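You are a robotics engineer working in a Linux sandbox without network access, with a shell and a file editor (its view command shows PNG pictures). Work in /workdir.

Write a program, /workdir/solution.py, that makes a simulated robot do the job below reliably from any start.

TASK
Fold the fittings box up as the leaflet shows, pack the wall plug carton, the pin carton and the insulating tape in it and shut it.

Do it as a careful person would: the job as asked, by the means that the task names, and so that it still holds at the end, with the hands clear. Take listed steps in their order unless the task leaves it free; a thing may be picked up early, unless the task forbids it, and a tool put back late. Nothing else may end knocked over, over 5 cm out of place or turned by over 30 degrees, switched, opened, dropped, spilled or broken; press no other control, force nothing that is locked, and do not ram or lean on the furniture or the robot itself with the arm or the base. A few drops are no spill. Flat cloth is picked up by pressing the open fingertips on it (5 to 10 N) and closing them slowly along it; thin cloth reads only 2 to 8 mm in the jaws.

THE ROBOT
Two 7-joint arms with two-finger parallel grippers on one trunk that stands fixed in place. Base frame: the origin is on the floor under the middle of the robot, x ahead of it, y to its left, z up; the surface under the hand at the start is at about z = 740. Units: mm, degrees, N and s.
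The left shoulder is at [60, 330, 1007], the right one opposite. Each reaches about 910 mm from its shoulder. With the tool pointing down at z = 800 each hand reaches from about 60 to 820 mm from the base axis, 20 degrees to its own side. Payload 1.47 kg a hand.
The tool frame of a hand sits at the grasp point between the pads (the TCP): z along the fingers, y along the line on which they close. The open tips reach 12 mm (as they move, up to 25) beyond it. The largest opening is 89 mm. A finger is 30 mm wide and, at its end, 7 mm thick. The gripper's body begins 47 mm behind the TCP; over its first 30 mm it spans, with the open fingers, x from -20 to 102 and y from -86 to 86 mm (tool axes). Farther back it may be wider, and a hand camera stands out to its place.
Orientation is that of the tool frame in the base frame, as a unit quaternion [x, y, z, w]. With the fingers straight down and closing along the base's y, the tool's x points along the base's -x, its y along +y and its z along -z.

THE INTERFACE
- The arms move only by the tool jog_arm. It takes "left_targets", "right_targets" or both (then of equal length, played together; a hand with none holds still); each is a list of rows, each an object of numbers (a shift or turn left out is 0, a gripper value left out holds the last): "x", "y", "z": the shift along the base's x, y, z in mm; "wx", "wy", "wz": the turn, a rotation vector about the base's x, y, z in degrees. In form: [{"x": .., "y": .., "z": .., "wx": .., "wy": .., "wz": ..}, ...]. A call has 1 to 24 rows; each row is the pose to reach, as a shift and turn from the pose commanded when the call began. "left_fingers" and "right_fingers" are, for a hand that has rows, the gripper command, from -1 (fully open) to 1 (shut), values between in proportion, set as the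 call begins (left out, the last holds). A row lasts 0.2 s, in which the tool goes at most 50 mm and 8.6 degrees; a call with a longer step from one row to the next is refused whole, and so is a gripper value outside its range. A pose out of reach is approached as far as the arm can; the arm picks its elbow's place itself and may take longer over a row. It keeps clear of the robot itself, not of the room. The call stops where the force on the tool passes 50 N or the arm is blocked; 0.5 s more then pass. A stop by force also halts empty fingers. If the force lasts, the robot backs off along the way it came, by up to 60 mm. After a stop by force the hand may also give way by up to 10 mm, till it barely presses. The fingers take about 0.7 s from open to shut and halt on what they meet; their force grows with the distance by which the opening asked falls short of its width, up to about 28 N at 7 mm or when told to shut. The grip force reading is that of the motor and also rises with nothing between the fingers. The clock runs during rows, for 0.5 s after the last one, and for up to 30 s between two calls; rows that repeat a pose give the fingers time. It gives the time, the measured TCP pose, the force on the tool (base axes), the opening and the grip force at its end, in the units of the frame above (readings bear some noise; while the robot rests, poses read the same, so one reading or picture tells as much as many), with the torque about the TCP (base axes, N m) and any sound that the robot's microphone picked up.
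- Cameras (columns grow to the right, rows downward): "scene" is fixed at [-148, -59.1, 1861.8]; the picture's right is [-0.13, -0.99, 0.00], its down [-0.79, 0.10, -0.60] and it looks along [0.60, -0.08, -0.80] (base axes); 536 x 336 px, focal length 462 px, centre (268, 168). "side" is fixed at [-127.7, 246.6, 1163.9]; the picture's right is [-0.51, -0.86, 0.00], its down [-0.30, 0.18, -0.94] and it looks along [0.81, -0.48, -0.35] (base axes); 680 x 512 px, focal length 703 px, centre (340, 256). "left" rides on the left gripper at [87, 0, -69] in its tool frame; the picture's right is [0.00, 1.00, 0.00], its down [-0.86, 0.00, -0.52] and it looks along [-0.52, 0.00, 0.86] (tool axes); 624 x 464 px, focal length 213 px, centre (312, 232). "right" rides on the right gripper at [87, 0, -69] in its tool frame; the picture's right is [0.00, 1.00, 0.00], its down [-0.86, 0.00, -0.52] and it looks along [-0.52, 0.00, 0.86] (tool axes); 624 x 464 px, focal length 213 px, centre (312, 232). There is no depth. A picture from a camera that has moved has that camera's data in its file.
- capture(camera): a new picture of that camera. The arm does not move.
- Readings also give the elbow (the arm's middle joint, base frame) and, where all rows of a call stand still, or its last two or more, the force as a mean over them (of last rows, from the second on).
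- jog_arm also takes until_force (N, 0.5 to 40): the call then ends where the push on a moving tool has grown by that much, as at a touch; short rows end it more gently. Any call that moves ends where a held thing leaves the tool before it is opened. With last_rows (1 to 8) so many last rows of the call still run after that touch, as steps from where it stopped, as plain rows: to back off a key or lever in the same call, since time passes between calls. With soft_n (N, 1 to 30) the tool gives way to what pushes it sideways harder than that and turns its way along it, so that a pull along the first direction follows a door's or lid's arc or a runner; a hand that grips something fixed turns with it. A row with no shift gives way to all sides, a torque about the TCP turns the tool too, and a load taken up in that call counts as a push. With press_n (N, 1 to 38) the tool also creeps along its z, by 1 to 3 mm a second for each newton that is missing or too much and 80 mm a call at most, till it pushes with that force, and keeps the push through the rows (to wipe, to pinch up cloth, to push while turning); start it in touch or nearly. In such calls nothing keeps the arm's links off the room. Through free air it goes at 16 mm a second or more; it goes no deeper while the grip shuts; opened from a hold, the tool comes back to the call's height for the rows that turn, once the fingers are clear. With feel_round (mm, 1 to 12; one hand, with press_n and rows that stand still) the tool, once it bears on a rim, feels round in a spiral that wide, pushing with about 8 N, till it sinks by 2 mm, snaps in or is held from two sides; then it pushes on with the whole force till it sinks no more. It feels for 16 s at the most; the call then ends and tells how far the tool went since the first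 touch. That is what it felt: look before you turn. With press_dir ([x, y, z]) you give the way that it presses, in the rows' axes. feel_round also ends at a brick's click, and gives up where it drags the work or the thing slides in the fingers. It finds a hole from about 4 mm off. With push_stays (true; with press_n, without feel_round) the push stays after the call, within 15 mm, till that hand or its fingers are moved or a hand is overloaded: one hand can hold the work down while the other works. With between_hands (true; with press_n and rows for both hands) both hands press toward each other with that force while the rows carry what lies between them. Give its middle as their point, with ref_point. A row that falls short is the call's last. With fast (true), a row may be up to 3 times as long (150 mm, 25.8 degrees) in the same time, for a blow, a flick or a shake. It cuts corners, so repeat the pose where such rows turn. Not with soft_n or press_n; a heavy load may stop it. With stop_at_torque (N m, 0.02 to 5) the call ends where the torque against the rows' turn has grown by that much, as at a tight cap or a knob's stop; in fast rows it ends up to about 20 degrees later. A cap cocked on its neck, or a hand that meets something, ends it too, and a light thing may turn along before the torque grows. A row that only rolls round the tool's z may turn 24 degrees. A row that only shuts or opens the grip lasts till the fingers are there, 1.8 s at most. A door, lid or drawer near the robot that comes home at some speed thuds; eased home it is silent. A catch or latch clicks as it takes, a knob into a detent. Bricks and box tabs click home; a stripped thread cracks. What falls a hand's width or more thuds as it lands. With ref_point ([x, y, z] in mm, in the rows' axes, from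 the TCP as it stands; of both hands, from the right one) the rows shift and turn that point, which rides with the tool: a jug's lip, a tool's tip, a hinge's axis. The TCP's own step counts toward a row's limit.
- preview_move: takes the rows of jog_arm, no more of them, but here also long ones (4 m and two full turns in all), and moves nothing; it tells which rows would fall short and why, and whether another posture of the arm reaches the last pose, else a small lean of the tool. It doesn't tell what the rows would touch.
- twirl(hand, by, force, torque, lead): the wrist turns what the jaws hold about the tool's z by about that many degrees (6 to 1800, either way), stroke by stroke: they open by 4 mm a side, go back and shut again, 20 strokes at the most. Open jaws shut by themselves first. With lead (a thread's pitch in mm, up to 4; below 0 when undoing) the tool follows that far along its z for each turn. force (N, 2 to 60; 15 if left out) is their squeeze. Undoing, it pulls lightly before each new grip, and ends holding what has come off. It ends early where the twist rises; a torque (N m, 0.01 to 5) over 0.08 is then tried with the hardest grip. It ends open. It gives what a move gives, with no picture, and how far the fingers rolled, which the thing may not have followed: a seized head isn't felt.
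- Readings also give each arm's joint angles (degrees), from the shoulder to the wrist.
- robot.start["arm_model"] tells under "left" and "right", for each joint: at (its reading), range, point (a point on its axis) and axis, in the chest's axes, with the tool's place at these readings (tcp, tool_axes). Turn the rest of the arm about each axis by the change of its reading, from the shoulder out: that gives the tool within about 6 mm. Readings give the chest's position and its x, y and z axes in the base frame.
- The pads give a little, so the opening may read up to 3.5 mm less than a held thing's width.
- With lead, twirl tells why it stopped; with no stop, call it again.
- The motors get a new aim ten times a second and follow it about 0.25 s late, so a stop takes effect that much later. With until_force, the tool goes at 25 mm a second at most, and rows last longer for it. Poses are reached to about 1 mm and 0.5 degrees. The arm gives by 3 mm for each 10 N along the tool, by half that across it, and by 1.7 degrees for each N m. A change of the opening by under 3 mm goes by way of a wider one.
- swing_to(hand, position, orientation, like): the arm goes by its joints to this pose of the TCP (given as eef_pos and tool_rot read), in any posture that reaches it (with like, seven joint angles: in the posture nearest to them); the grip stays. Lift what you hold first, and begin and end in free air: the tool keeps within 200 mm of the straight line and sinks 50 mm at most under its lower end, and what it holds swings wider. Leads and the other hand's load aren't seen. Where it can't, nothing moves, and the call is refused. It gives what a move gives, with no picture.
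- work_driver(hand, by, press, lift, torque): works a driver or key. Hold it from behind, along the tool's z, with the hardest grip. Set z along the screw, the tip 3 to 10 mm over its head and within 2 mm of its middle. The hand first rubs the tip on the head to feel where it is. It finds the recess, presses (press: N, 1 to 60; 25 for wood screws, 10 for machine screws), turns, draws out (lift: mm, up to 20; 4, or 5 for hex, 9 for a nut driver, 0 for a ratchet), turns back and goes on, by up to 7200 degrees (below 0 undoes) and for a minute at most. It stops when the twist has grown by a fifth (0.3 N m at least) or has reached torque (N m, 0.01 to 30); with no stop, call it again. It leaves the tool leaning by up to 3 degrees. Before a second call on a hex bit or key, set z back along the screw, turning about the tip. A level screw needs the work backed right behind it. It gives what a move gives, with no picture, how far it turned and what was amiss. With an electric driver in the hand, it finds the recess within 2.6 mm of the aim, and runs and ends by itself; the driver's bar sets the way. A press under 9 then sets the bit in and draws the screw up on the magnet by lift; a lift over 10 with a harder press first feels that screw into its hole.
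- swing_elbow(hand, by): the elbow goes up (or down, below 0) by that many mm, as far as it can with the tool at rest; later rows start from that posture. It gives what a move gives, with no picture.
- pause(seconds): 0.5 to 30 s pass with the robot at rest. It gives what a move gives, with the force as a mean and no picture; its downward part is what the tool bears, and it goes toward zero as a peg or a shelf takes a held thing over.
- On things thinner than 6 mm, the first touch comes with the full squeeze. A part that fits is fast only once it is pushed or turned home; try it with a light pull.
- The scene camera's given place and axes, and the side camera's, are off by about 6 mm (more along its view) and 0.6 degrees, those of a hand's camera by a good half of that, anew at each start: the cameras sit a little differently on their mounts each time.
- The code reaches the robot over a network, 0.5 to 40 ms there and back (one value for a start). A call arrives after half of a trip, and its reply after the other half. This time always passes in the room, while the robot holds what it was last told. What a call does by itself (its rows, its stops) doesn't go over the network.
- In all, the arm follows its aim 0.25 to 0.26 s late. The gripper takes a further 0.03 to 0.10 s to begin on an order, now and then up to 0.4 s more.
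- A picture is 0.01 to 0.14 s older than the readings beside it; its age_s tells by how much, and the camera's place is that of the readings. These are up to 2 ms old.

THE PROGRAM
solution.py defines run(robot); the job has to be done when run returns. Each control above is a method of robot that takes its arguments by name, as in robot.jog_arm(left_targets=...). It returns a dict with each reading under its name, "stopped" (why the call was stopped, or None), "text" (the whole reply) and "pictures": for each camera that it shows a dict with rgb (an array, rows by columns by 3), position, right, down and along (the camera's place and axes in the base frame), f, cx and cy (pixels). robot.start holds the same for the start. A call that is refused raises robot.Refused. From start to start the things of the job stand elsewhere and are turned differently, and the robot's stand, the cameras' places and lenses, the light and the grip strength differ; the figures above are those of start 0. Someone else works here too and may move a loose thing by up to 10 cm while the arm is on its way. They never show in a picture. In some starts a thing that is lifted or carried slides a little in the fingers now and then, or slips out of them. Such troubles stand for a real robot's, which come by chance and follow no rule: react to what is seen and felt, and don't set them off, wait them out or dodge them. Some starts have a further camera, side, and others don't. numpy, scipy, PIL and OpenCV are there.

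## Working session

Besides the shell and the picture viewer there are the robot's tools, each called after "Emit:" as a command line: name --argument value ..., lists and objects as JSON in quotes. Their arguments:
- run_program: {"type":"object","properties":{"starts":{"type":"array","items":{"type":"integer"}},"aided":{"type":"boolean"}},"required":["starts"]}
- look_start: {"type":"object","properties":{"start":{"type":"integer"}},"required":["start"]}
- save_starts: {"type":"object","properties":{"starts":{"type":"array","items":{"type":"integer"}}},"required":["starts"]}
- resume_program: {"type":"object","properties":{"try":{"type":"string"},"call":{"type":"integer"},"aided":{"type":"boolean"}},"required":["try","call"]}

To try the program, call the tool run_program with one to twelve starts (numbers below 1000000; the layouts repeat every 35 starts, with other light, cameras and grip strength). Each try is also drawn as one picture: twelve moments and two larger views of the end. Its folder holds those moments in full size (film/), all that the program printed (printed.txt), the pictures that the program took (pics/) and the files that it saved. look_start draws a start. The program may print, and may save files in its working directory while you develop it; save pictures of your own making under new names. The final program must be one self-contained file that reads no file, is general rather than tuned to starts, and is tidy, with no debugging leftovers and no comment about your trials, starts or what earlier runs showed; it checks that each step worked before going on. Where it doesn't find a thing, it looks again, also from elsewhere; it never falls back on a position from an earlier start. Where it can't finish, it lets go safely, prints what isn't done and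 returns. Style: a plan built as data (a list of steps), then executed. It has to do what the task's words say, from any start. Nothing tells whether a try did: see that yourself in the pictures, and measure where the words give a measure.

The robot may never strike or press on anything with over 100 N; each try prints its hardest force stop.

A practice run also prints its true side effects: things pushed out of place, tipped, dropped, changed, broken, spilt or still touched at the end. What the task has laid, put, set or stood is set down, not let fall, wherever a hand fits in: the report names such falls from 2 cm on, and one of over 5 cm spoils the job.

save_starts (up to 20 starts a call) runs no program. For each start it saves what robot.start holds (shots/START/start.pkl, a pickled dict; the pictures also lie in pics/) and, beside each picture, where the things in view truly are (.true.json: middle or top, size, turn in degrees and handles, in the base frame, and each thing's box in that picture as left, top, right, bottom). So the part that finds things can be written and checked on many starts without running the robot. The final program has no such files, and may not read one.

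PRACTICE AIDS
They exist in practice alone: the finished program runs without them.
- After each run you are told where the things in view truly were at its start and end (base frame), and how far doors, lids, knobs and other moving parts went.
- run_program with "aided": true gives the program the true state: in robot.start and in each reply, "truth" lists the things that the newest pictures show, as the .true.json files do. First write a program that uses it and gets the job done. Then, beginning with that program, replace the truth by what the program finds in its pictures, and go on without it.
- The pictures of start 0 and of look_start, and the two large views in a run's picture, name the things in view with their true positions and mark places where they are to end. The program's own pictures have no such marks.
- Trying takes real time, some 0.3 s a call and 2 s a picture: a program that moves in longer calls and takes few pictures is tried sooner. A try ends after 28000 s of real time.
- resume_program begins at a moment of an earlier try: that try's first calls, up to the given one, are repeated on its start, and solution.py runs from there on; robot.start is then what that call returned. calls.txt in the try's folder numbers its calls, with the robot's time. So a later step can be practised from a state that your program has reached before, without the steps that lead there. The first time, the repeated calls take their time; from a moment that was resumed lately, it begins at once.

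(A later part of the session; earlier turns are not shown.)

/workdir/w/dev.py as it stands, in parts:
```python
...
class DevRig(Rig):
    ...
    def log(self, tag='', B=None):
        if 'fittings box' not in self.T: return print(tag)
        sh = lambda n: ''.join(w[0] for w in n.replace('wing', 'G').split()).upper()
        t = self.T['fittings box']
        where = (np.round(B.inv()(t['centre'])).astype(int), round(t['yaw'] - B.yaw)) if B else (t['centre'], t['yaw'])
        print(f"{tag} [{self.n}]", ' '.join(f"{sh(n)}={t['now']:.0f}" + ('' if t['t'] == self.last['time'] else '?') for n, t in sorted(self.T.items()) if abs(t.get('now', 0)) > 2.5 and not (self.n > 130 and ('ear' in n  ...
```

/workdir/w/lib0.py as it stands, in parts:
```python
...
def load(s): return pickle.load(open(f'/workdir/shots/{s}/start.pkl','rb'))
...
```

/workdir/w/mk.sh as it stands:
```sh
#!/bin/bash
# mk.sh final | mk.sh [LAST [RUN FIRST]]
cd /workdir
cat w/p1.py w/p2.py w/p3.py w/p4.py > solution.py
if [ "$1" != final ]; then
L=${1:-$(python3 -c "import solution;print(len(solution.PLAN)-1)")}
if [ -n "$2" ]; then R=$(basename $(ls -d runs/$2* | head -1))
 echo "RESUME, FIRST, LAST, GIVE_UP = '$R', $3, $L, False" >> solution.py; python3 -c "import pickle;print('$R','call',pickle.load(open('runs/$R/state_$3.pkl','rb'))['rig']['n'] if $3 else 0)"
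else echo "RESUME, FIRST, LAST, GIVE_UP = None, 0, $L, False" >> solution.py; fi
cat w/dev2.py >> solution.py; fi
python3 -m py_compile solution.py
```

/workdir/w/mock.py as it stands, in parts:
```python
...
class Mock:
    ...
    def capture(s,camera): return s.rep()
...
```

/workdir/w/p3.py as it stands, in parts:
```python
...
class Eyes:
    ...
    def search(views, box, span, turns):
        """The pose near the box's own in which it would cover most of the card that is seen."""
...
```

```bash
cd /workdir; for s in 2113 3023; do echo; echo == $s; grep -E "^ *W |posture" runs/079_start$s/log.txt; tail -16 runs/079_start$s/full.txt | sed 's/  */ /g' | sed 's/^\([0-9]* [a-z_]* [0-9]*\).* l: /\1 l: /' | cut -c1-250; done; python3 -c "
import pickle
s=pickle.load(open('runs/079_start3023/state_1.pkl','rb'))
print(s['model']['right']['range'],s['model']['left']['range'])"; cat w/mall.sh w/flt.sh; cat w/m4.py
```

```text
== 2113
   W [445.3 223.1] -66 C [388. 205.] -112 edge 300.0
   posture left [ 65. -37. -54. 166. -94.  48. -69.] cost 195
105 jog_arm 211 l: [553. 401. 996.] F[0. 0. 0.] w0.0 [ 134 -55 -126 55 -3 120 145] r: [291. 197. 791.] F[-0. 0. 2.] w2.2 [126 54 -66 112 68 44 156]
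106 jog_arm 213 l: [510. 352. 865.] F[0. 1. 0.] w0.0 [ 123 -52 -124 90 -5 94 141] r: [291. 196. 792.] F[-1. 0. 1.] w2.2 [126 54 -66 112 68 44 156]
107 pause 214 l: [511. 352. 866.] F[0. 0. 0.] w0.0 [ 123 -52 -124 90 -5 93 141] r: [291. 196. 791.] F[-0. 0. 1.] w2.2 [126 54 -66 112 68 44 156]
110 jog_arm 219 l: [425. 240. 774.] F[-0. 0. 0.] w0.0 [ 112 -51 -122 128 6 56 144] r: [292. 196. 791.] F[ 0. 1. -0.] w2.2 [126 54 -66 112 68 44 156]
111 pause 223 l: [425. 240. 774.] F[-0. 0. 0.] w0.0 [ 111 -51 -122 128 6 56 144] r: [292. 196. 791.] F[ 0. -0. 1.] w2.2 [126 54 -66 112 67 44 156]
112 jog_arm 225 l: [485. 329. 788.] F[ 0. 0. -0.] w0.0 [ 115 -56 -127 106 2 74 143] r: [291. 196. 791.] F[0. 0. 1.] w2.2 [126 54 -66 112 68 44 156]
113 jog_arm 230 l: [390. 275. 770.] F[-0. 0. -0.] w0.0 [ 112 -43 -120 130 -7 62 140] r: [291. 196. 792.] F[-1. 0. 0.] w2.2 [126 54 -66 112 68 44 156]
114 pause 234 l: [390. 275. 770.] F[ 0. -0. -0.] w0.0 [ 112 -43 -120 130 -7 62 140] r: [291. 196. 792.] F[-1. 0. 1.] w2.2 [126 54 -66 112 68 44 156]
115 jog_arm 236 l: [452. 354. 785.] F[-0. 0. 0.] w0.0 [ 115 -48 -126 111 -10 76 137] r: [292. 196. 791.] F[-1. 0. 0.] w2.2 [126 54 -66 112 68 44 156]
116 jog_arm 241 l: [553. 279. 783.] F[-0. -0. 0.] w0.0 [ 154 -78 -131 50 -14 114 133] r: [291. 196. 792.] F[-0. -1. 0.] w2.2 [126 54 -66 112 67 44 156]
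117 jog_arm 243 l: [515. 353. 863.] F[0. 0. 0.] w0.0 [ 124 -52 -125 89 -5 94 140] r: [291. 196. 792.] F[-0. 0. 1.] w2.2 [126 54 -66 112 67 44 156]
118 pause 244 l: [515. 353. 863.] F[-0. 0. 0.] w0.0 [ 124 -52 -125 89 -5 94 140] r: [291. 196. 792.] F[-0. 0. 1.] w2.2 [126 54 -66 112 67 44 156]
121 jog_arm 245 l: [503. 386. 928.] F[-1. -0. -1.] w0.0 [ 120 -47 -122 85 -3 102 140] r: [291. 196. 792.] F[-1. -1. 0.] w2.2 [126 54 -66 112 67 44 156]
122 jog_arm 248 l: [503. 386. 928.] F[0. 0. 0.] w0.0 [ 120 -48 -122 85 -3 103 140] r: [423. 156. 791.] F[-0. -0. 1.] w2.2 [ 91 50 -53 97 64 60 78]
123 pause 249 l: [503. 386. 928.] F[ 0. -0. -0.] w0.0 [ 120 -48 -122 85 -3 103 140] r: [423. 155. 791.] F[0. 0. 0.] w2.2 [ 91 50 -53 97 64 60 78]
126 swing_to 255 l: [443. 315. 889.] F[-2. 0. 3.] w0.0 [ 63 -36 -53 159 -86 50 -62] r: [424. 148. 791.] F[-0. -0. 1.] w2.2 [ 93 49 -54 101 65 56 76]

== 3023
   W [445.1 224.1] -66 C [388. 205.] -112 edge 300.0
   posture left [ 68. -41. -57. 166. -96.  52. -70.] cost 152
   posture right [ 57.  47. -53.  96.  83.  94. 135.] cost 106
   posture left [  34.  -93.  -92.  149.  -45.   70. -161.] cost 93
   posture right [  79.   43.  -45.   76.   30.   73. -171.] cost 105
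   posture right [ 101.  -51.  -67.  155. -122.   11.   75.] cost 86
   posture right [ 49.  30.   3.  71.   2.  80. 164.] cost 311
   posture left [ 139.  -74. -123.   51.   -9.  122.  143.] cost 84
306 pause 522 l: [487. 394. 990.] F[ 0. -0. -0.] w0.1 [ 97 -50 -106 96 7 96 -113] r: [432. 160. 999.] F[-0. -0. -0.] w60.2 [ 50 30 3 70 2 80 164]
309 jog_arm 523 l: [487. 394. 990.] F[ 0. -1. -0.] w0.1 [ 97 -50 -106 96 7 96 -113] r: [431. 159. 979.] F[-0. 0. -0.] w60.3 [ 50 30 3 74 2 77 164]
310 jog_arm 524 l: [486. 394. 990.] F[-1. -1. 0.] w0.1 [ 97 -50 -106 96 7 96 -113] r: [431. 159. 889.] F[-0. -0. -0.] w60.1 [ 50 33 3 85 2 64 163]
311 jog_arm 526 l: [487. 394. 990.] F[0. 0. 0.] w0.1 [ 97 -50 -106 96 7 96 -113] r: [431. 159. 888.] F[0. 0. 0.] w2.2 [ 50 33 3 85 2 64 163]
312 jog_arm 531 l: [441. 250. 860.] F[-0. 0. -0.] w0.1 [ 90 -53 -103 136 7 52 -112] r: [431. 159. 888.] F[ 2. -0. -1.] w2.2 [ 50 33 3 85 2 64 164]
313 pause 535 l: [441. 250. 860.] F[-1. 0. -0.] w0.1 [ 90 -53 -103 136 7 52 -112] r: [431. 159. 888.] F[ 1. -0. 0.] w2.2 [ 50 33 3 85 2 64 164]
314 jog_arm 538 l: [484. 394. 990.] F[0. 0. 0.] w0.1 [ 96 -51 -104 97 5 96 -111] r: [431. 159. 888.] F[ 0. -0. -0.] w2.2 [ 50 33 3 85 2 64 163]
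315 pause 539 l: [484. 394. 990.] F[-0. 0. -0.] w0.1 [ 96 -51 -104 97 5 96 -111] r: [431. 159. 888.] F[-0. -0. -0.] w2.2 [ 50 33 3 85 2 64 163]
318 swing_to 546 l: [546. 367. 876.] F[-0. -0. -0.] w0.1 [ 139 -74 -122 50 -9 122 143] r: [431. 159. 888.] F[-0. 0. 0.] w2.2 [ 50 33 3 85 2 64 163]
319 jog_arm 548 l: [474. 191. 786.] F[0. 1. 0.] w0.1 [ 133 -71 -120 95 -8 85 150] r: [431. 159. 888.] F[ 0. -0. 1.] w2.2 [ 50 33 3 85 2 64 163]
320 jog_arm 549 l: [464. 195. 786.] F[1. 0. 0.] w0.1 [ 131 -70 -119 98 -8 84 149] r: [430. 159. 888.] F[-1. -0. 0.] w2.2 [ 50 33 3 85 2 64 163]
321 jog_arm 550 l: [464. 195. 786.] F[ 1. 0. -0.] w0.1 [ 131 -70 -119 98 -8 84 149] r: [431. 159. 889.] F[-0. -0. -0.] w16.2 [ 50 33 3 85 2 64 163]
322 jog_arm 552 l: [464. 195. 786.] F[-0. -1. 0.] w0.1 [ 131 -70 -119 98 -8 84 149] r: [436. 181. 923.] F[-1. 0. -1.] w16.2 [ 35 18 21 120 31 5 135]
323 jog_arm 553 l: [464. 195. 786.] F[0. 0. 0.] w0.1 [ 131 -70 -119 98 -8 84 149] r: [436. 181. 924.] F[ 0. -0. 0.] w2.1 [ 35 18 21 120 32 5 135]
324 jog_arm 556 l: [464. 195. 786.] F[ 0. -0. -1.] w0.1 [ 131 -70 -119 98 -8 84 149] r: [409. 192. 906.] F[-0. 0. 2.] w2.1 [131 66 -72 127 18 -11 167]
325 pause 557 l: [464. 195. 786.] F[ 1. -0. -0.] w0.1 [ 131 -70 -119 98 -8 84 149] r: [409. 192. 906.] F[-0. 1. 2.] w2.1 [131 66 -72 127 18 -12 167]
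[[-175.0, 175.0], [-116.0, 118.0], [-175.0, 175.0], [-3.0, 181.0], [-175.0, 175.0], [-95.0, 178.0], [-175.0, 175.0]] [[-175.0, 175.0], [-116.0, 118.0], [-175.0, 175.0], [-3.0, 181.0], [-175.0, 175.0], [-95.0, 178.0], [-175.0, 175.0]]
#!/bin/bash
# mall.sh "flags" N..   (two processes)
cd /workdir/w; export OMP_NUM_THREADS=1 OPENBLAS_NUM_THREADS=1; f=$1; shift
printf '%s\n' "$@" | xargs -P2 -I{} python3 m4.py {} $f 2>&1
sed -E 's/ [lr]J7=[0-9]//g; s/ [lr]base=[-0-9]*//g; s/ park\/[0-9]s//g; s/ pack[0-4]?[0-9][lr][-+]1\/-?[0-9]+//g; s/ P[lr][0-9]{2}\b//g; s/ pack300//g; s/<[0-9]+> +(<|sim)/\1/g; s/<[0-9]+> +(<|sim)/\1/g; s/<[0-9]+> +(<|sim)/\1/g; s/ +/ /g'
# kinematic mock of the whole job with perfect sight: m4.py N.. [-v] [-n new places] [-q skip folding]
exec(open("/workdir/w/lay.py").read().split("if __na"+"me__")[0])
F=frames()
class MockJob(Job):
    def survey(s):
        T=Pose(*F[s.n][:2]); s.M.T=T; t=truth(s.n); b=t['fittings box']; s.box=Box(flat(*b['centre'][:2],b['yaw'],TOP)); s.eyes.table=lambda *a:T; s.eyes.stand=lambda *a:F[s.n][2]; s.note_room(None); s.M.L=F[s.n][2]
        for k in THINGS: s.things[k]=flat(*t[k]['centre'][:2],t[k]['yaw'],TOP)
        s.rest('left')
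        for hand in ('right','left'):
            for how in ((-65,310),(65,240)): s.rig.enter(hand,[s.lookout(hand,s.box.pose(0,40,0),*how)])
            s.rest(hand)
        s.eyes.view=lambda *a:type('V',(),{'shift_of':lambda *a:0,'support':lambda *a:1})(); s.eyes.fullest=lambda v,b,g:(0,Box(b.pose,b.folds|({} if b.folds['lid'] else {'back':76}))); s.eyes.folded=lambda *a:True
        s.eyes.thing=lambda v,th,z,w:s.things[[k for k in THINGS if THINGS[k] is th][0]]
    def choose_places(s):
        f=f'/workdir/w/cache/{s.n}.pkl'
        if '-n' in sys.argv or not os.path.exists(f):
            super().choose_places(); s.costs=[round(sum(s.rig.ease(h,[P*p for p in w]) for h,w in W)) for P,W in ((s.folding,FOLDING),(s.closing,CLOSING))]+[round(s.rig.ease('right',s.edge_way(s.edge*flat(0,OVERHANG,0),s.edge)))]
            pickle.dump([(p.p,p.R) for p in (s.earing,s.folding,s.closing,s.edge)]+[s.costs],open(f,'wb'))
        *P,s.costs=pickle.load(open(f,'rb')); s.earing,s.folding,s.closing,s.edge=[Pose(*p) for p in P]
    def parking(s,*a):
        t=time.time(); r=super().parking(*a); OUT.append(f'park/{time.time()-t:.0f}s'); return r
    def packing(s,*a):
        r=super().packing(*a)
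        if a[-1]==300: OUT.append(f'pack{r[0]:.0f}'+(f'{r[1][0].hand[0]}{r[1][1]:+d}/{r[1][2]:.0f}' if r[1] else ''))
        return r
    def see(s,hands=HANDS,**k):
        if s.step=='slide_to_edge':
            s.k=getattr(s,'k',0)+1
            if s.k>1: s.box.pose=s.edge*flat(0,18,0)
        s.views=[s.eyes.view()]*2; s.settle(s.box.pose); return s.box.folds
    def holds_card(s,*a): return True
    def bring(s,c,route):
        m=min(s.table.inv()(p.p)[:2].min() for p in route)
        if m<22: OUT.append(f'edge{m:.0f}')
        return super().bring(c,route)
    def take(s,c,route):
        s.a=s.things[c.name]; s.rig.hold=c.width; return super().take(c,route)
    def set_down(s,c,place,play):
        r=super().set_down(c,place,play); width=s.rig.hold; s.rig.hold=None; name=c.name
        tilt=math.degrees(math.acos(-c.grasp.R[2,2])); s.moves.append((name,s.things[name]))
        if play>10 or VERB: OUT.append(f"[{name[:3]} {c.hand[0]}{round(tilt)} w{width} "+'>'.join('%d,%d'%tuple(s.table.inv()(p.p)[:2].round()) for p in (s.a,s.things[name]))+']')
        return r
class MockRig(Rig):
    hold=None
    def width(s,h): return max(s.hold or 0,super().width(h))
    def call(s,c,**a): s.clicks+=1; return super().call(c,**a)
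    def ranked_postures(s,h,way,pa):
        q,c=super().ranked_postures(h,way,pa)
        if c[0]>75: OUT.append(f'P{h[0]}{round(c[0])}'+(str(np.round(np.degrees(q[0])).astype(int)) if VERB else ''))
        return q,c
def report(s,i):
    lim={'upper':75,'arms':10,'leaf':12,'wall':20,'tab':5,'base':8,'reach':8,'dq':-45,'swingz':20}
    bad=' '.join(f'{k}={round(v)}' for k,v in s.worst.items() if v<lim.get(k,lim.get(k[1:],5))); s.reset()
    if bad or OUT or VERB: LINE.append(f'<{i}> '+' '.join(OUT+[bad])+(' '+' '.join(str(np.round(np.degrees(s.q[h])).astype(int)) for h in HANDS)+'\n' if VERB else ''))
    OUT.clear()
VERB='-v' in sys.argv; Rig0=Rig; Rig=MockRig; OUT=[]; os.makedirs('/workdir/w/cache',exist_ok=True)
if __name__=='__main__':
  for n in [int(a) for a in sys.argv[1:] if a[0]!='-']:
    M=Mock(n); j=MockJob(M); j.n=n; j.M=M; j.moves=[]; t0=time.time(); LINE=[]
    for i,(title,f,*a) in enumerate(PLAN):
        j.step=f.__name__
        try: getattr(j,f.__name__)(*a)
        except Failed as e: OUT.append(f'FAILED {e}'); report(M,i); break
        if j.step=='choose_places': LINE.append(f'#{n} E {j.earing.p[0]:.0f},{j.earing.p[1]:.0f},{j.earing.yaw:.0f} W {j.folding.p[0]:.0f},{j.folding.p[1]:.0f},{j.folding.yaw:.0f} C {j.closing.p[0]:.0f},{j.closing.p[1]:.0f},{j.closing.yaw:.0f} e{j.table.inv()(j.edge.p)[0]:.0f} {j.costs}')
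        report(M,i)
    print(*LINE,f'sim {M.t:.0f} cpu {time.time()-t0:.0f}',flush=True)
```

```bash
cd /workdir; cat > solution.py <<'E'
def run(robot):
    s = robot.start
    print({k: v for k, v in s.items() if k.startswith(('left', 'right', 'stopped', 'time'))})
    print(s.get('text', '')[-300:])
    for cam in ('right', 'scene'):
        r = robot.capture(camera=cam)
        for t in r.get('truth') or []:
            if t['name'] in ('fittings box', 'fittings box lid', 'fittings box tuck flap', 'fittings box back wall'): print(cam, t['name'], t['centre'], t.get('yaw'), t.get('tilt'), t.get('now'))
E
```

```text
(no output)
```

Emit:
resume_program --try "078_start2103" --call 258 --aided true

```text
start 2103: the program ran to its end; ended at 447 s after 2 calls; force stops 0; side effects: none; picture: runs/080_start2103/film.png
truly, at the start (base frame, mm): fittings box middle [617.0, 18.0, 741.0], turned -77.0 degrees; wall plug carton middle [774.0, 318.0, 749.0], turned -96.0 degrees; fittings box inside top [621.0, 19.0, 742.0], turned -77.0 degrees; pin carton middle [713.0, -204.0, 748.0], turned -21.0 degrees; insulating tape middle [625.0, 261.0, 748.0], turned -72.0 degrees; fittings box left inner wall middle [581.0, 177.0, 741.0], turned to -0.0 degrees (shut 90.0, open 0.0); fittings box right front ear middle [568.0, -95.0, 741.0], turned to -0.0 degrees (shut 90.0, open 0.0); fittings box left wall top middle [587.0, 150.0, 741.0], turned to -0.0 degrees (shut 90.0, open 0.0); fittings box front wall middle [545.0, 2.0, 741.0], turned to 0.0 degrees (shut 90.0, open 0.0); fittings box left outer wall middle [593.0, 122.0, 741.0], turned to -0.0 degrees (shut 90.0, open 0.0); wide washer middle [560.0, -303.0, 759.0], turned 0.0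 degrees; fittings box right outer wall middle [641.0, -86.0, 741.0], turned to -0.0 degrees (shut 90.0, open 0.0); fittings box right wall top middle [647.0, -114.0, 741.0], turned to -0.0 degrees (shut 90.0, open 0.0); fittings box left back ear middle [666.0, 131.0, 741.0], turned to 0.0 degrees (shut 90.0, open 0.0); fittings box right inner wall middle [653.0, -141.0, 741.0], turned to -0.0 degrees (shut 90.0, open 0.0); fittings box left front ear middle [524.0, 99.0, 741.0], turned to -0.0 degrees (shut 90.0, open 0.0)
truly, at the end (base frame, mm): fittings box middle [535.0, -6.0, 741.0], turned -87.0 degrees; wall plug carton middle [536.0, 25.0, 751.0], turned -176.0 degrees; fittings box inside top [539.0, -6.0, 742.0], turned -87.0 degrees; pin carton middle [540.0, -36.0, 750.0], turned 3.0 degrees; insulating tape middle [545.0, 18.0, 768.0], turned -75.0 degrees; fittings box tuck flap middle [618.0, -1.0, 906.0], turned to -1.1 degrees (shut 90.0, open 0.0); fittings box lid middle [598.0, -2.0, 838.0], turned to -15.6 degrees (shut 90.0, open 0.0); fittings box left lid wing middle [593.0, 89.0, 840.0], turned to -0.6 degrees (shut 90.0, open 0.0); fittings box right lid wing middle [603.0, -94.0, 840.0], turned to 0.3 degrees (shut 90.0, open 0.0); fittings box left wall top middle [531.0, 73.0, 793.0], turned to 92.3 degrees (shut 90.0, open 0.0); fittings box back wall middle [584.0, -3.0, 767.0], turned to 89.2 degrees (shut 90.0, open 0.0); fittings box right wall top middle [540.0, -85.0, 793.0], turned to 93.3 degrees (shut 90.0, open 0.0); fittings box left back ear middle [559.0, 74.0, 766.0], turned to 89.4 degrees (shut 90.0, open 0.0); fittings box left inner wall middle [531.0, 70.0, 768.0], turned to 86.9 degrees (shut 90.0, open 0.0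); fittings box left outer wall middle [530.0, 75.0, 767.0], turned to 89.5 degrees (shut 90.0, open 0.0); fittings box left front ear middle [502.0, 71.0, 766.0], turned to 89.4 degrees (shut 90.0, open 0.0)
truly, parts that move: fittings box left inner wall turns from 90 (shut) to 0 (open) degrees: -0 at the start, -0 to 107.1 on the way, 86.9 at the end; fittings box right front ear turns from 90 (shut) to 0 (open) degrees: -0 at the start, -0 to 159.3 on the way, 89.4 at the end; fittings box left wall top turns from 90 (shut) to 0 (open) degrees: -0 at the start, -0 to 103.4 on the way, 92.3 at the end; fittings box front wall turns from 90 (shut) to 0 (open) degrees: 0 at the start, -1.1 to 89.7 on the way, 87.4 at the end; fittings box left outer wall turns from 90 (shut) to 0 (open) degrees: -0 at the start, -0 to 90.6 on the way, 89.5 at the end; fittings box right outer wall turns from 90 (shut) to 0 (open) degrees: -0 at the start, -2.4 to 90.7 on the way, 89.5 at the end; fittings box right wall top turns from 90 (shut) to 0 (open) degrees: -0 at the start, -0 to 102.2 on the way, 93.3 at the end; fittings box left back ear turns from 90 (shut) to 0 (open) degrees: 0 at the start, 0 to 160.6 on the way, 89.4 at the end
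{'stopped': None, 'time': 446.9, 'left_eef_pos': [590.3, 23.1, 979.8], 'left_tool_rot': [0.684, 0.729, -0.023, -0.021], 'left_ft_force': [0.1, 0.5, 0.2], 'left_ft_torque': [0.02, 0.0, -0.01], 'left_gripper_width': 60.3, 'left_gripper_force': 0.1, 'left_joint angles': [29.3, 31.6, 0.0, 71.0, 2.1, 80.4, 122.5], 'left_elbow': [231.3, 234.1, 1228.3], 'right_eef_pos': [565.0, -215.3, 990.8], 'right_tool_rot': [0.616, 0.61, 0.355, -0.35], 'right_ft_force': [-0.9, 0.3, 0.5], 'right_ft_torque': [0.0, 0.01, 0.0], 'right_gripper_width': 0.0, 'right_gripper_force': 19.4, 'right_joint angles': [-9.6, 13.5, -0.3, 110.7, 60.0, 80.3, -124.2], 'right_elbow': [179.0, -348.4, 1280.4], "left joints allow a turn about the tool's z of": [320.0, -60.0]}
th: 0.0
right_gripper_force: 19.4
right_joint angles: [-9.6, 13.5, -0.3, 110.7, 60.0, 80.3, -124.2]
right_elbow: [179.0, -348.4, 1280.4]
left joints allow a turn about the tool's z of: [320.0, -60.0]
chest position: [-0.0, -0.0, 1007.0]
chest axes: [[1.0, 0.0, 0.0], [0.0, 1.0, 0.0], [0.0, 0.0, 1.0]]
right fittings box [535.0, -6.0, 741.0] -87.0 0 None
right fittings box tuck flap [618.0, -1.0, 906.0] None None -1.1
right fittings box lid [598.0, -2.0, 838.0] None None -15.6
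right fittings box back wall [584.0, -3.0, 767.0] None None 89.2
scene fittings box [535.0, -6.0, 741.0] -87.0 0 None
scene fittings box tuck flap [618.0, -1.0, 906.0] None None -1.1
scene fittings box lid [598.0, -2.0, 838.0] None None -15.6
scene fittings box back wall [584.0, -3.0, 767.0] None None 89.2
```

```bash
cd /workdir; w/mk.sh; for d in runs/07[3579]_*; do [ -f $d/log.txt ] || continue; echo -n "${d#runs/} : "; python3 - $d <<'E'
import sys,re
d=sys.argv[1]
steps={int(m[2]):int(m[1]) for m in (re.match(r'== (\d+) .*?\[(\d+)\]',l) for l in open(d+'/log.txt')) if m}
cur=0;out={}
for l in open(d+'/full.txt'):
    n=int(l.split()[0])
    cur=max([s for k,s in steps.items() if k<n],default=0)
    m=re.search(r' L=(-?\d+)(\??)',l); v=int(m[1]) if m else 0
    if not m or not m[2]: out.setdefault(cur,[]).append(v)
print(' '.join(f'{s}:{min(v)}/{v[-1]}' for s,v in out.items() if 6<=s<=19 and min(v)<0))
E
done; sed -n 1,389p w/p3.py | grep -n "def \|^class "
```

```text
073_start1998 : 9:-3/-3 10:-4/-4 11:-4/-4
073_start2004 : 9:-8/-8 10:-8/-8 11:-8/-8
073_start2041 : 9:-11/-11 10:-11/-11 11:-11/-11
073_start2042 : 9:-8/-8 10:-8/-8 11:-8/-8
073_start2044 : 9:-9/-9 10:-9/-9 11:-9/-9
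073_start2045 : 9:-6/-6 10:-6/-6 11:-6/-6
073_start2046 : 9:-9/-9 10:-9/-9 11:-9/-9
073_start2047 : 9:-12/-12 10:-12/-12 11:-12/-12
075_start2041 : 
077_start2048 : 9:-9/-9 10:-9/-9 11:-9/-9
077_start2049 : 9:-4/-4 10:-4/-4 11:-4/-4
077_start2052 : 9:-7/-7 10:-8/-8 11:-8/-8
077_start2053 : 9:-6/-6 10:-6/-6 11:-6/-6
077_start2055 : 9:-10/-10 10:-10/-10 11:-10/-10
077_start2057 : 9:-9/-9 10:-9/-9 11:-9/-9
077_start2058 : 9:-10/-10 10:-10/-10 11:-10/-10
077_start2059 : 9:-10/-10 10:-10/-9 11:-9/-9
077_start2061 : 9:-12/-12 10:-12/-12 11:-12/-12
077_start2062 : 9:-5/-5 10:-5/-5 11:-5/-5
077_start2076 : 9:-8/-8 10:-9/-9 11:-9/-9
077_start2081 : 9:-5/-5 10:-5/-5 11:-5/-5
079_start2103 : 9:-13/-13 10:-13/-13 11:-13/-13 12:-7/-7 13:-7/-7 14:-7/-7 15:-7/-7 16:-7/-6 17:-6/-6 18:-7/-4 19:-4/0
079_start2113 : 
079_start2120 : 9:-6/-6 10:-7/-7 11:-7/-7 12:-4/-4 13:-4/-4 14:-4/-4 15:-4/-4 16:-4/-4 17:-4/-4 18:-4/0
079_start3013 : 9:-12/-12 10:-13/-13 11:-13/-13 12:-12/-12 13:-12/-12 14:-12/-12 15:-12/-12 16:-12/-12 17:-12/-12 18:-12/-8 19:-8/-4
079_start3023 : 9:-12/-12 10:-12/-10 11:-10/-10
079_start3030 : 9:-8/-8
079_start3058 : 9:-9/-9 10:-9/-9 11:-9/-9
079_start3065 : 9:-10/-10
5:def mirrored(half):
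9:def blank_panels():
33:def rim_of(outline):
48:class Box:
51:    def __init__(self, pose, folds=None):
54:    def rims(self):
62:def shifted(pose, x, y, yaw):
66:class Thing:
69:    def __init__(self, size, colour, slot):
76:    def solid(self, place):
90:def sample(image, pixels):
97:def steepest(profiles, spacing):
108:class View:
111:    def __init__(self, hand, picture, bulk, offsets, tints):
130:    def covered(self, bulk, height, width):
140:    def table_tint(colours):
148:    def camera(self):
152:    def project(self, points):
158:    def at_height(self, pixel, z):
163:    def silhouette(self, pose, rims, scale=1.0):
172:    def support(self, pose, rims):
176:    def edges(self, box, reach):
195:    def rim_seen(self, box, name):
209:    def patches(self, thing):
221:    def thing(self, thing, z, where):
234:            def misfit(x):
245:    def shift_of(self, thing, place, way):
258:class Eyes:
261:    def __init__(self, rig):
265:    def view(self, hand, picture=None):
268:    def fit(self, views, box, spread, calibrate=False, fixed=False):
274:        def model(x):
278:        def misses(x):
298:    def search(views, box, span, turns):
302:        def support(pose):
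313:    def folded(views, box, name):
315:        def clearest(angles):
321:    def fullest(view, box, guesses):
327:    def from_above(views, points, layer):
335:    def blank(self, views):
345:    def table(self, views, blank):
351:        def sharpest_rise(frame, axis):
372:    def stand(self, views, table, blank):
388:    def thing(views, thing, z, where):
```

```bash
cd /workdir; sed -n 1,330p w/p3.py
```

```text
# ---------------------------------------------------------------- the box and the things

def mirrored(half):
    return half + [(-u, v) for u, v in half[::-1]]


def blank_panels():
    """Each panel's parent, a point of its crease, the crease's direction and the outline.

    The box's axes are u along its length (to its right), v toward the lid and z up.
    """
    panels = {
        'floor': (None, None, None, mirrored([(80.9, -48.6), (80.9, 48.3)])),
        'front': ('floor', (0, -48.6), -X, mirrored([(78.4, -48.6), (78.4, -100), (10, -100), (7, -93), (1, -90)])),
        'back': ('floor', (0, 48.3), X, mirrored([(78.4, 48.3), (78.4, 100.5)])),
        'lid': ('back', (0, 100.5), X, mirrored([(72.5, 100.5), (72.5, 194.9)])),
        'tuck': ('lid', (0, 194.9), X, mirrored([(68, 194.9), (67.5, 222), (65, 231.5), (58.5, 238.5), (49, 241)])),
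    }
    for side, sign in SIDE.items():
        for name, parent, outline in (
                ('front ear', 'front', [(78.4, -51), (118, -51), (122, -56), (122, -83), (101, -98), (78.4, -98.5)]),
                ('back ear', 'back', [(78.4, 51), (118, 51), (122, 56), (122, 83), (101, 98), (78.4, 98.5)]),
                ('outer', 'floor', [(80.9, -49), (132.8, -49), (132.8, 49), (80.9, 49)]),
                ('ridge', side + ' outer', [(132.8, -46.5), (137.7, -46.5), (137.7, 46.5), (132.8, 46.5)]),
                ('inner', side + ' ridge', [(137.7, -46.5), (187, -43.5), (187, 43.5), (137.7, 46.5)]),
                ('wing', 'lid', [(72.5, 103), (85, 107), (97, 116), (108, 129), (116, 145), (116, 177), (72.5, 193)])):
            panels[f'{side} {name}'] = (parent, (sign * outline[0][0], 0), -sign * Y, [(sign * u, v) for u, v in outline])
    return panels


def rim_of(outline):
    """Points all round an outline, and the outward direction at each."""
    corners = np.c_[outline, np.ones(len(outline))]
    rim = []
    for a, b in zip(corners, np.roll(corners, -1, 0)):
        out, count = unit(np.cross(b - a, Z)), math.ceil(np.linalg.norm(b - a) / 6)
        rim += [(a + (b - a) * (k + 0.5) / count, out * np.sign(out @ (a - corners.mean(0)))) for k in range(count)]
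    return np.array(rim).transpose(1, 0, 2)


PANELS = blank_panels()
RIMS = {name: rim_of(panel[3]) for name, panel in PANELS.items()}
CREASES = list(PANELS)[1:]


class Box:
    """Where the box stands, and the angle of each crease."""

    def __init__(self, pose, folds=None):
        self.pose, self.folds = pose, dict.fromkeys(CREASES, 0.0) | (folds or {})

    def rims(self):
        """Each panel's rim points and outward directions, in the box's axes."""
        poses = {}
        for name, (parent, point, axis, _) in PANELS.items():
            poses[name] = poses[parent] * about(vec(*point, 1), axis, self.folds[name]) if parent else Pose()
        return [(poses[name](points), out @ poses[name].R.T) for name, (points, out) in RIMS.items()]


def shifted(pose, x, y, yaw):
    return flat(pose.p[0] + x, pose.p[1] + y, pose.yaw + yaw, pose.p[2])


class Thing:
    """Something to pack: a carton, or a roll if it is as long as it is wide."""

    def __init__(self, size, colour, slot):
        self.size, self.colour, self.slot = size, colour, vec(*slot)
        self.round = size[0] == size[1]
        outline = [cos_sin(a) for a in range(0, 360, 15)] if self.round else itertools.product((-1, 1), repeat=2)
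        self.corners = np.array([(x / 2, y / 2, z) for x, y in outline for z in (0, 1)]) * size
        self.radius = np.linalg.norm(self.corners[0, :2])

    def solid(self, place):
        return place, self.corners.min(0), self.corners.max(0)


LEAFLET = 420       # the leaflet's width
THINGS = {
    'wall plug carton': Thing((70, 44, 18), lambda red, blue: np.minimum((blue - red) / 0.28, blue / 0.15), (-29, 5, 2)),
    'pin carton': Thing((60, 36, 17), lambda red, blue: (blue + 1.6 * red) / -0.32, (31, 6, 2)),
    'insulating tape': Thing((52, 52, 17), lambda red, blue: np.minimum(red / 0.3, (red + 1.6 * blue) / 0.2), (-22, 10, 20)),
}


# ---------------------------------------------------------------- seeing

def sample(image, pixels):
    """An image's values at some pixels; nan outside it."""
    flat_pixels = pixels.reshape(-1, pixels.shape[-2], 2).astype(np.float32)
    values = cv2.remap(image.astype(np.float32), flat_pixels, None, cv2.INTER_LINEAR, borderValue=math.nan)
    return values.reshape(pixels.shape[:-1])


def steepest(profiles, spacing):
    """Where each profile falls most, from its middle, and by how much; near falls count for more."""
    fall = profiles[:, :-4] - profiles[:, 4:]
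    at = (np.arange(fall.shape[1]) - (fall.shape[1] - 1) / 2) * spacing
    best = np.nan_to_num(fall * (1 - 0.4 * np.abs(at) / at[-1])).argmax(1)
    near = np.abs(at - at[best, None]) <= 3 * spacing
    height = np.nan_to_num(fall[np.arange(len(fall)), best])
    weight = np.clip(np.nan_to_num(fall) - 0.5 * height[:, None], 0, None) * near + 1e-9
    return weight @ at / weight.sum(1), np.where(np.isnan(np.where(near, fall, 0)).any(1), 0, height)


class View:
    """A hand camera's picture as colours relative to the table's; nan where an arm is in the way."""

    def __init__(self, hand, picture, bulk, offsets, tints):
        self.hand, self.offsets, self.f = hand, offsets, picture['f']
        self.mount = Pose(picture['position'], np.column_stack([picture[k] for k in ('right', 'down', 'along')]))
        self.centre = vec(picture['cx'], picture['cy']) - 0.5
        light = np.log(cv2.GaussianBlur(np.ascontiguousarray(picture['rgb']), (0, 0), 0.8).astype(np.float32) + 4)
        colours = np.dstack([light[..., 0] - light[..., 1], light[..., 2] - light[..., 1], light[..., 1]])
        self.glare = light.max(2) > math.log(244)
        hidden = self.covered(bulk, *colours.shape[:2])
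        if hand not in tints:
            tints[hand] = self.table_tint(colours[~hidden][::7])
        colours[hidden] = np.nan
        self.red, self.blue, self.light = (colours - tints[hand]).transpose(2, 0, 1)
        self.warmth = self.red - self.blue + 0.15 * np.clip(self.light, -0.8, 0.3)
        self.bare = np.where(hidden, np.nan, (np.abs(self.warmth) < 0.085) & (self.light > -0.8))
        hue = self.red + self.blue + 0.2 * np.clip(-0.5 - self.light, 0, 0.6)      # shaded card looks yellower
        plain = np.clip((0.3 - np.abs(hue)) / 0.1, 0, 1) * np.clip((self.light + 1.9) / 0.4, 0, 1)
        self.card = np.clip(self.warmth / 0.45, 0, 1) * plain
        self.evidence = np.nan_to_num(np.where(self.warmth > 0.33, plain, -1.0 * (self.warmth > -0.2)))[::2, ::2]

    def covered(self, bulk, height, width):
        pixels = grid(np.arange(1.5, height, 4), np.arange(1.5, width, 4))[..., ::-1]
        rays = np.dstack([(pixels - self.centre) / self.f, np.ones(pixels.shape[:2])])
        middles = self.mount.inv()(bulk[:, :3])
        clear = np.sum(middles ** 2, 1) - bulk[:, 3] ** 2
        hit = (rays / np.linalg.norm(rays, axis=2, keepdims=True) @ middles[clear > 0].T > np.sqrt(clear[clear > 0])).any(2)
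        hit |= rays[..., 1] > 0.68
        return cv2.resize(hit.astype(np.uint8), (width, height), interpolation=cv2.INTER_NEAREST) > 0

    @staticmethod
    def table_tint(colours):
        """The table is the least red of the large, lit surfaces."""
        lit = colours[(colours[:, 2] > np.median(colours[:, 2]) - 0.5) & (colours[:, 1] - colours[:, 0] < 0.6)]
        tint = np.median(lit[lit[:, 0] < np.percentile(lit[:, 0], 10)], 0)
        for _ in range(4):
            tint = np.median(lit[np.linalg.norm(lit[:, :2] - tint[:2], axis=1) < 0.07], 0)
        return tint

    def camera(self):
        offset = self.offsets[self.hand]
        return self.mount * Pose(offset[:3], cv2.Rodrigues(np.radians(offset[3:]))[0])

    def project(self, points):
        """Pixels and depths; what lies behind the camera lands outside the picture."""
        local = self.camera().inv()(points)
        depth = local[..., 2:]
        return np.where(depth > 12, self.centre + self.f * local[..., :2] / np.maximum(depth, 12), -9999), depth[..., 0]

    def at_height(self, pixel, z):
        camera = self.camera()
        ray = camera.R @ np.r_[(pixel - self.centre) / self.f, 1]
        return camera.p + ray * (z - camera.p[2]) / min(ray[2], -1e-3)

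    def silhouette(self, pose, rims, scale=1.0):
        mask = np.zeros([math.ceil(n * scale) for n in self.card.shape], np.uint8)
        pixels, depth = self.project(pose(np.vstack([points for points, _ in rims])))
        cuts = np.cumsum([len(points) for points, _ in rims])[:-1]
        for outline, ahead in zip(np.split(np.int32(pixels * scale * 8), cuts), np.split(depth > 12, cuts)):
            if ahead.sum() > 2:
                cv2.fillPoly(mask, [outline[ahead]], 1, shift=3)
        return mask

    def support(self, pose, rims):
        """How much card, less how much else, shows where the box would be."""
        return float(self.evidence[self.silhouette(pose, rims, 0.5) > 0].sum())

    def edges(self, box, reach):
        """For the rim points on the box's outline: their numbers, normals, the edges seen and how surely."""
        rims = box.rims()
        points, out = (np.vstack(part) for part in zip(*rims))
        pixels, depth = self.project(box.pose(points))
        onward = self.project(box.pose(points + np.vstack([np.roll(p, -1, 0) - np.roll(p, 1, 0) for p, _ in rims]) / 50))[0] - pixels
        normals = onward[:, ::-1] * (1, -1) / (np.linalg.norm(onward, axis=1, keepdims=True) + 1e-9)
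        outward = np.sum(normals * (self.project(box.pose(points + out))[0] - pixels), 1, keepdims=True)
        normals *= np.sign(outward)
        across = sample(self.silhouette(box.pose, rims), pixels[:, None] + normals[:, None] * vec(-2.5, 2.5, 5)[:, None])
        index = np.flatnonzero((across[:, 0] > 0.5) & (across[:, 1:].sum(1) < 0.5) & (np.abs(outward[:, 0]) * depth > 0.15 * self.f))
        index = index[~np.isnan(sample(self.card, pixels[None])[0, index])]
        if len(index) == 0:
            return index, normals[index], pixels[index], depth[index]
        profiles = sample(self.card, pixels[index, None] + normals[index, None] * np.arange(-reach - 2, reach + 2.1, 0.75)[:, None])
        shift, fall = steepest(profiles, 0.75)
        sureness = np.clip((fall - 0.2) / 0.3, 0, 1) / np.hypot(0.6, 0.8 * self.f / depth[index])
        return index, normals[index], pixels[index] + normals[index] * shift[:, None], sureness

    def rim_seen(self, box, name):
        """How much more edge than plain surface shows along a panel's rim, where no other rim runs."""
        rims = {key: self.project(box.pose(points)) for key, (points, _) in zip(PANELS, box.rims())}
        pixels = rims.pop(name)[0]
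        taken = np.zeros(self.light.shape, np.uint8)
        for key, (outline, depth) in rims.items():
            if np.sum(depth > 12) > 2 and PANELS[key][0] != name:
                cv2.polylines(taken, [np.int32(outline[depth > 12])], True, 1, 7)
        onward = np.roll(pixels, -1, 0) - np.roll(pixels, 1, 0)
        normals = onward[:, ::-1] * (1, -1) / (np.linalg.norm(onward, axis=1, keepdims=True) + 1e-9)
        across = pixels[:, None] + normals[:, None] * np.arange(-3, 3.1)[:, None]
        contrast = sum(np.abs(profile[:, 3:] - profile[:, :-3]) for profile in (sample(self.light, across), sample(self.warmth, across))).max(1)
        return np.nansum((np.clip(contrast / 0.25, 0, 1) - 0.55)[sample(taken, pixels[None])[0] == 0])

    def patches(self, thing):
        """The convex outlines of the patches of a thing's colour: drawn tightly, loosely, and with glare counted in."""
        likeness = np.nan_to_num(thing.colour(self.red, self.blue)) * (self.light > -2)
        foreign = np.any([other.colour(self.red, self.blue) > 1 for other in THINGS.values() if other is not thing], 0)
        for mask, share in ((likeness > 1, 0.08), (likeness > 0.4, 0.08), ((likeness > 0.4) | self.glare, 0.02)):
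            mask = cv2.morphologyEx(np.uint8(mask), cv2.MORPH_CLOSE, np.ones((5, 5)))
            for contour in cv2.findContours(mask, cv2.RETR_EXTERNAL, cv2.CHAIN_APPROX_NONE)[0]:
                x, y, width, height = cv2.boundingRect(contour)
                frame = np.s_[y:y + height, x:x + width]
                if np.mean(likeness[frame] > 1) > share + 0.3 * np.mean(foreign[frame]):
                    yield cv2.convexHull(contour)[:, 0]

    def thing(self, thing, z, where):
        """How badly a thing whose foot is at height z is seen, and its pose; `where` vets places."""
        blind = cv2.dilate(np.uint8(np.isnan(self.light)), np.ones((5, 5)), borderValue=1)
        ways = np.array([cos_sin(a) for a in range(0, 360, 10)]).T
        found = []
        for hull in self.patches(thing):
            middle = self.at_height(hull.mean(0), z + thing.size[2] / 2)
            scale = self.project(middle)[1] / self.f
            extremes = hull[(hull @ ways).argmax(0)]
            free = blind[extremes[:, 1], extremes[:, 0]] == 0
            if not 0.2 < cv2.contourArea(hull) * scale ** 2 / thing.size[0] / thing.size[1] < 3 or free.mean() < 0.6 or not where(middle):
                continue

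            def misfit(x):
                corners = self.project(flat(*x, z)(thing.corners))[0]
                return ((corners @ ways).max(0) - (hull @ ways).max(0) - 1)[free] * scale

            fit = min((least_squares(misfit, [*middle[:2], yaw], loss='soft_l1', max_nfev=15) for yaw in (10, 55, 100, 145)),
                      key=lambda fit: fit.cost)
            error = np.abs(fit.fun).mean()
            if error < 2.5 + scale:
                found.append((error + 2 * scale + 8 * (1 - free.mean()), flat(*fit.x, z)))
        return min(found, key=lambda pair: pair[0], default=(math.inf, None))

    def shift_of(self, thing, place, way):
        """How far along a way a thing between the fingers is at least from its place, to judge by both its ends."""
        column, row = self.project(place(0, 0, thing.size[2]))[0]
        hulls = [hull for hull in self.patches(thing) if hull[:, 0].min() < column < hull[:, 0].max()
                 and hull[:, 1].max() > row - 50 and cv2.contourArea(hull) > 700]
        if not hulls:
            return 0.0
        shifts = np.arange(-50, 50.1)
        rows = self.project(place(thing.corners) + shifts[:, None, None] * way)[0][..., 1]
        misses = [end(rows, 1) - np.median([end(hull[:, 1]) for hull in hulls]) for end in (np.min, np.max)]
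        return np.median([0, *shifts[np.abs(misses).argmin(1)]])


class Eyes:
    """Finds the box, the things and the table in the hand cameras' pictures."""

    def __init__(self, rig):
        self.rig, self.tints = rig, {}
        self.offsets = {hand: np.zeros(6) for hand in HANDS}    # each camera's true place on its mount

    def view(self, hand, picture=None):
        return View(hand, picture or self.rig.picture(hand), self.rig.bulk(), self.offsets, self.tints)

    def fit(self, views, box, spread, calibrate=False, fixed=False):
        """Fits the box's outline to the edges seen. Returns the box and the share of its outline found."""
        hands = sorted({view.hand for view in views}) if calibrate else []
        prior = np.r_[0, 0, 0, list(box.folds.values()), np.zeros(6 * len(hands))]
        slack = np.r_[[0.1] * 3 if fixed else (20, 20, 8), [spread.get(name, spread['others']) for name in CREASES], [3, 3, 5, 0.4, 0.4, 0.4] * len(hands)]

        def model(x):
            self.offsets.update(zip(hands, x[3 + len(CREASES):].reshape(-1, 6)))
            return Box(shifted(box.pose, *x[:3]), dict(zip(CREASES, x[3:])))

        def misses(x):
            guess = model(x)
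            points = guess.pose(np.vstack([points for points, _ in guess.rims()]))
            return np.concatenate([np.sum((view.project(points[index])[0] - seen) * normals, 1) * sureness
                                   for view, (index, normals, seen, sureness) in zip(views, edges)])

        x = prior.astype(float)
        for reach in (12, 12, 9, 6, 4.5, 3, 3):
            edges = [view.edges(model(x), reach) for view in views]
            miss = misses(x)
            J = np.column_stack([(misses(x + step) - miss) / 0.01 for step in 0.01 * np.eye(len(x))])
            change = np.zeros(len(x))
            for _ in range(6):
                weight = 0.25 / (1 + ((miss + J @ change) * 3 / reach) ** 2)
                change = -np.linalg.solve(J.T * weight @ J + np.diag(slack ** -2), J.T * weight @ miss + (x - prior) / slack ** 2)
            x = x + change
        good = (np.abs(misses(x)) < 1.5) & (np.concatenate([e[3] for e in edges]) > 0)
        return model(x), good.sum() / max(len(good), 40)

    @staticmethod
    def search(views, box, span, turns):
        """The pose near the box's own in which it would cover most of the card that is seen."""
        rims = box.rims()

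        def support(pose):
            return sum(view.support(pose, rims) for view in views)

        shifts = np.arange(-span, span + 1, 30)
        starts = sorted((shifted(box.pose, *move) for move in itertools.product(shifts, shifts, turns)), key=support)[-4:]
        for step in (20, 20, 12, 12, 7, 4):
            moves = list(itertools.product((0, -step, step), (0, -step, step), (0, -step / 2, step / 2)))
            starts = [max((shifted(pose, *move) for move in moves), key=support) for pose in starts]
        return Box(max(starts, key=support), box.folds)

    @staticmethod
    def folded(views, box, name):
        """Whether a panel looks folded square, rather than standing farther open."""
        def clearest(angles):
            return max(sum(view.rim_seen(Box(box.pose, box.folds | {name: angle}), name) for view in views) for angle in angles)

        return clearest(range(85, 111, 5)) + 2 > clearest(range(0, 71, 5))

    @staticmethod
    def fullest(view, box, guesses):
        """The support for the best of some guesses at the box's creases, and the box so folded."""
        boxes = [Box(box.pose, box.folds | guess) for guess in guesses]
        return max(((view.support(box.pose, box.rims()), box) for box in boxes), key=lambda pair: pair[0])

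    @staticmethod
    def from_above(views, points, layer):
        """The mean over the views of one of their layers, at points of the table's plane."""
        values = []
        for view in views:
```

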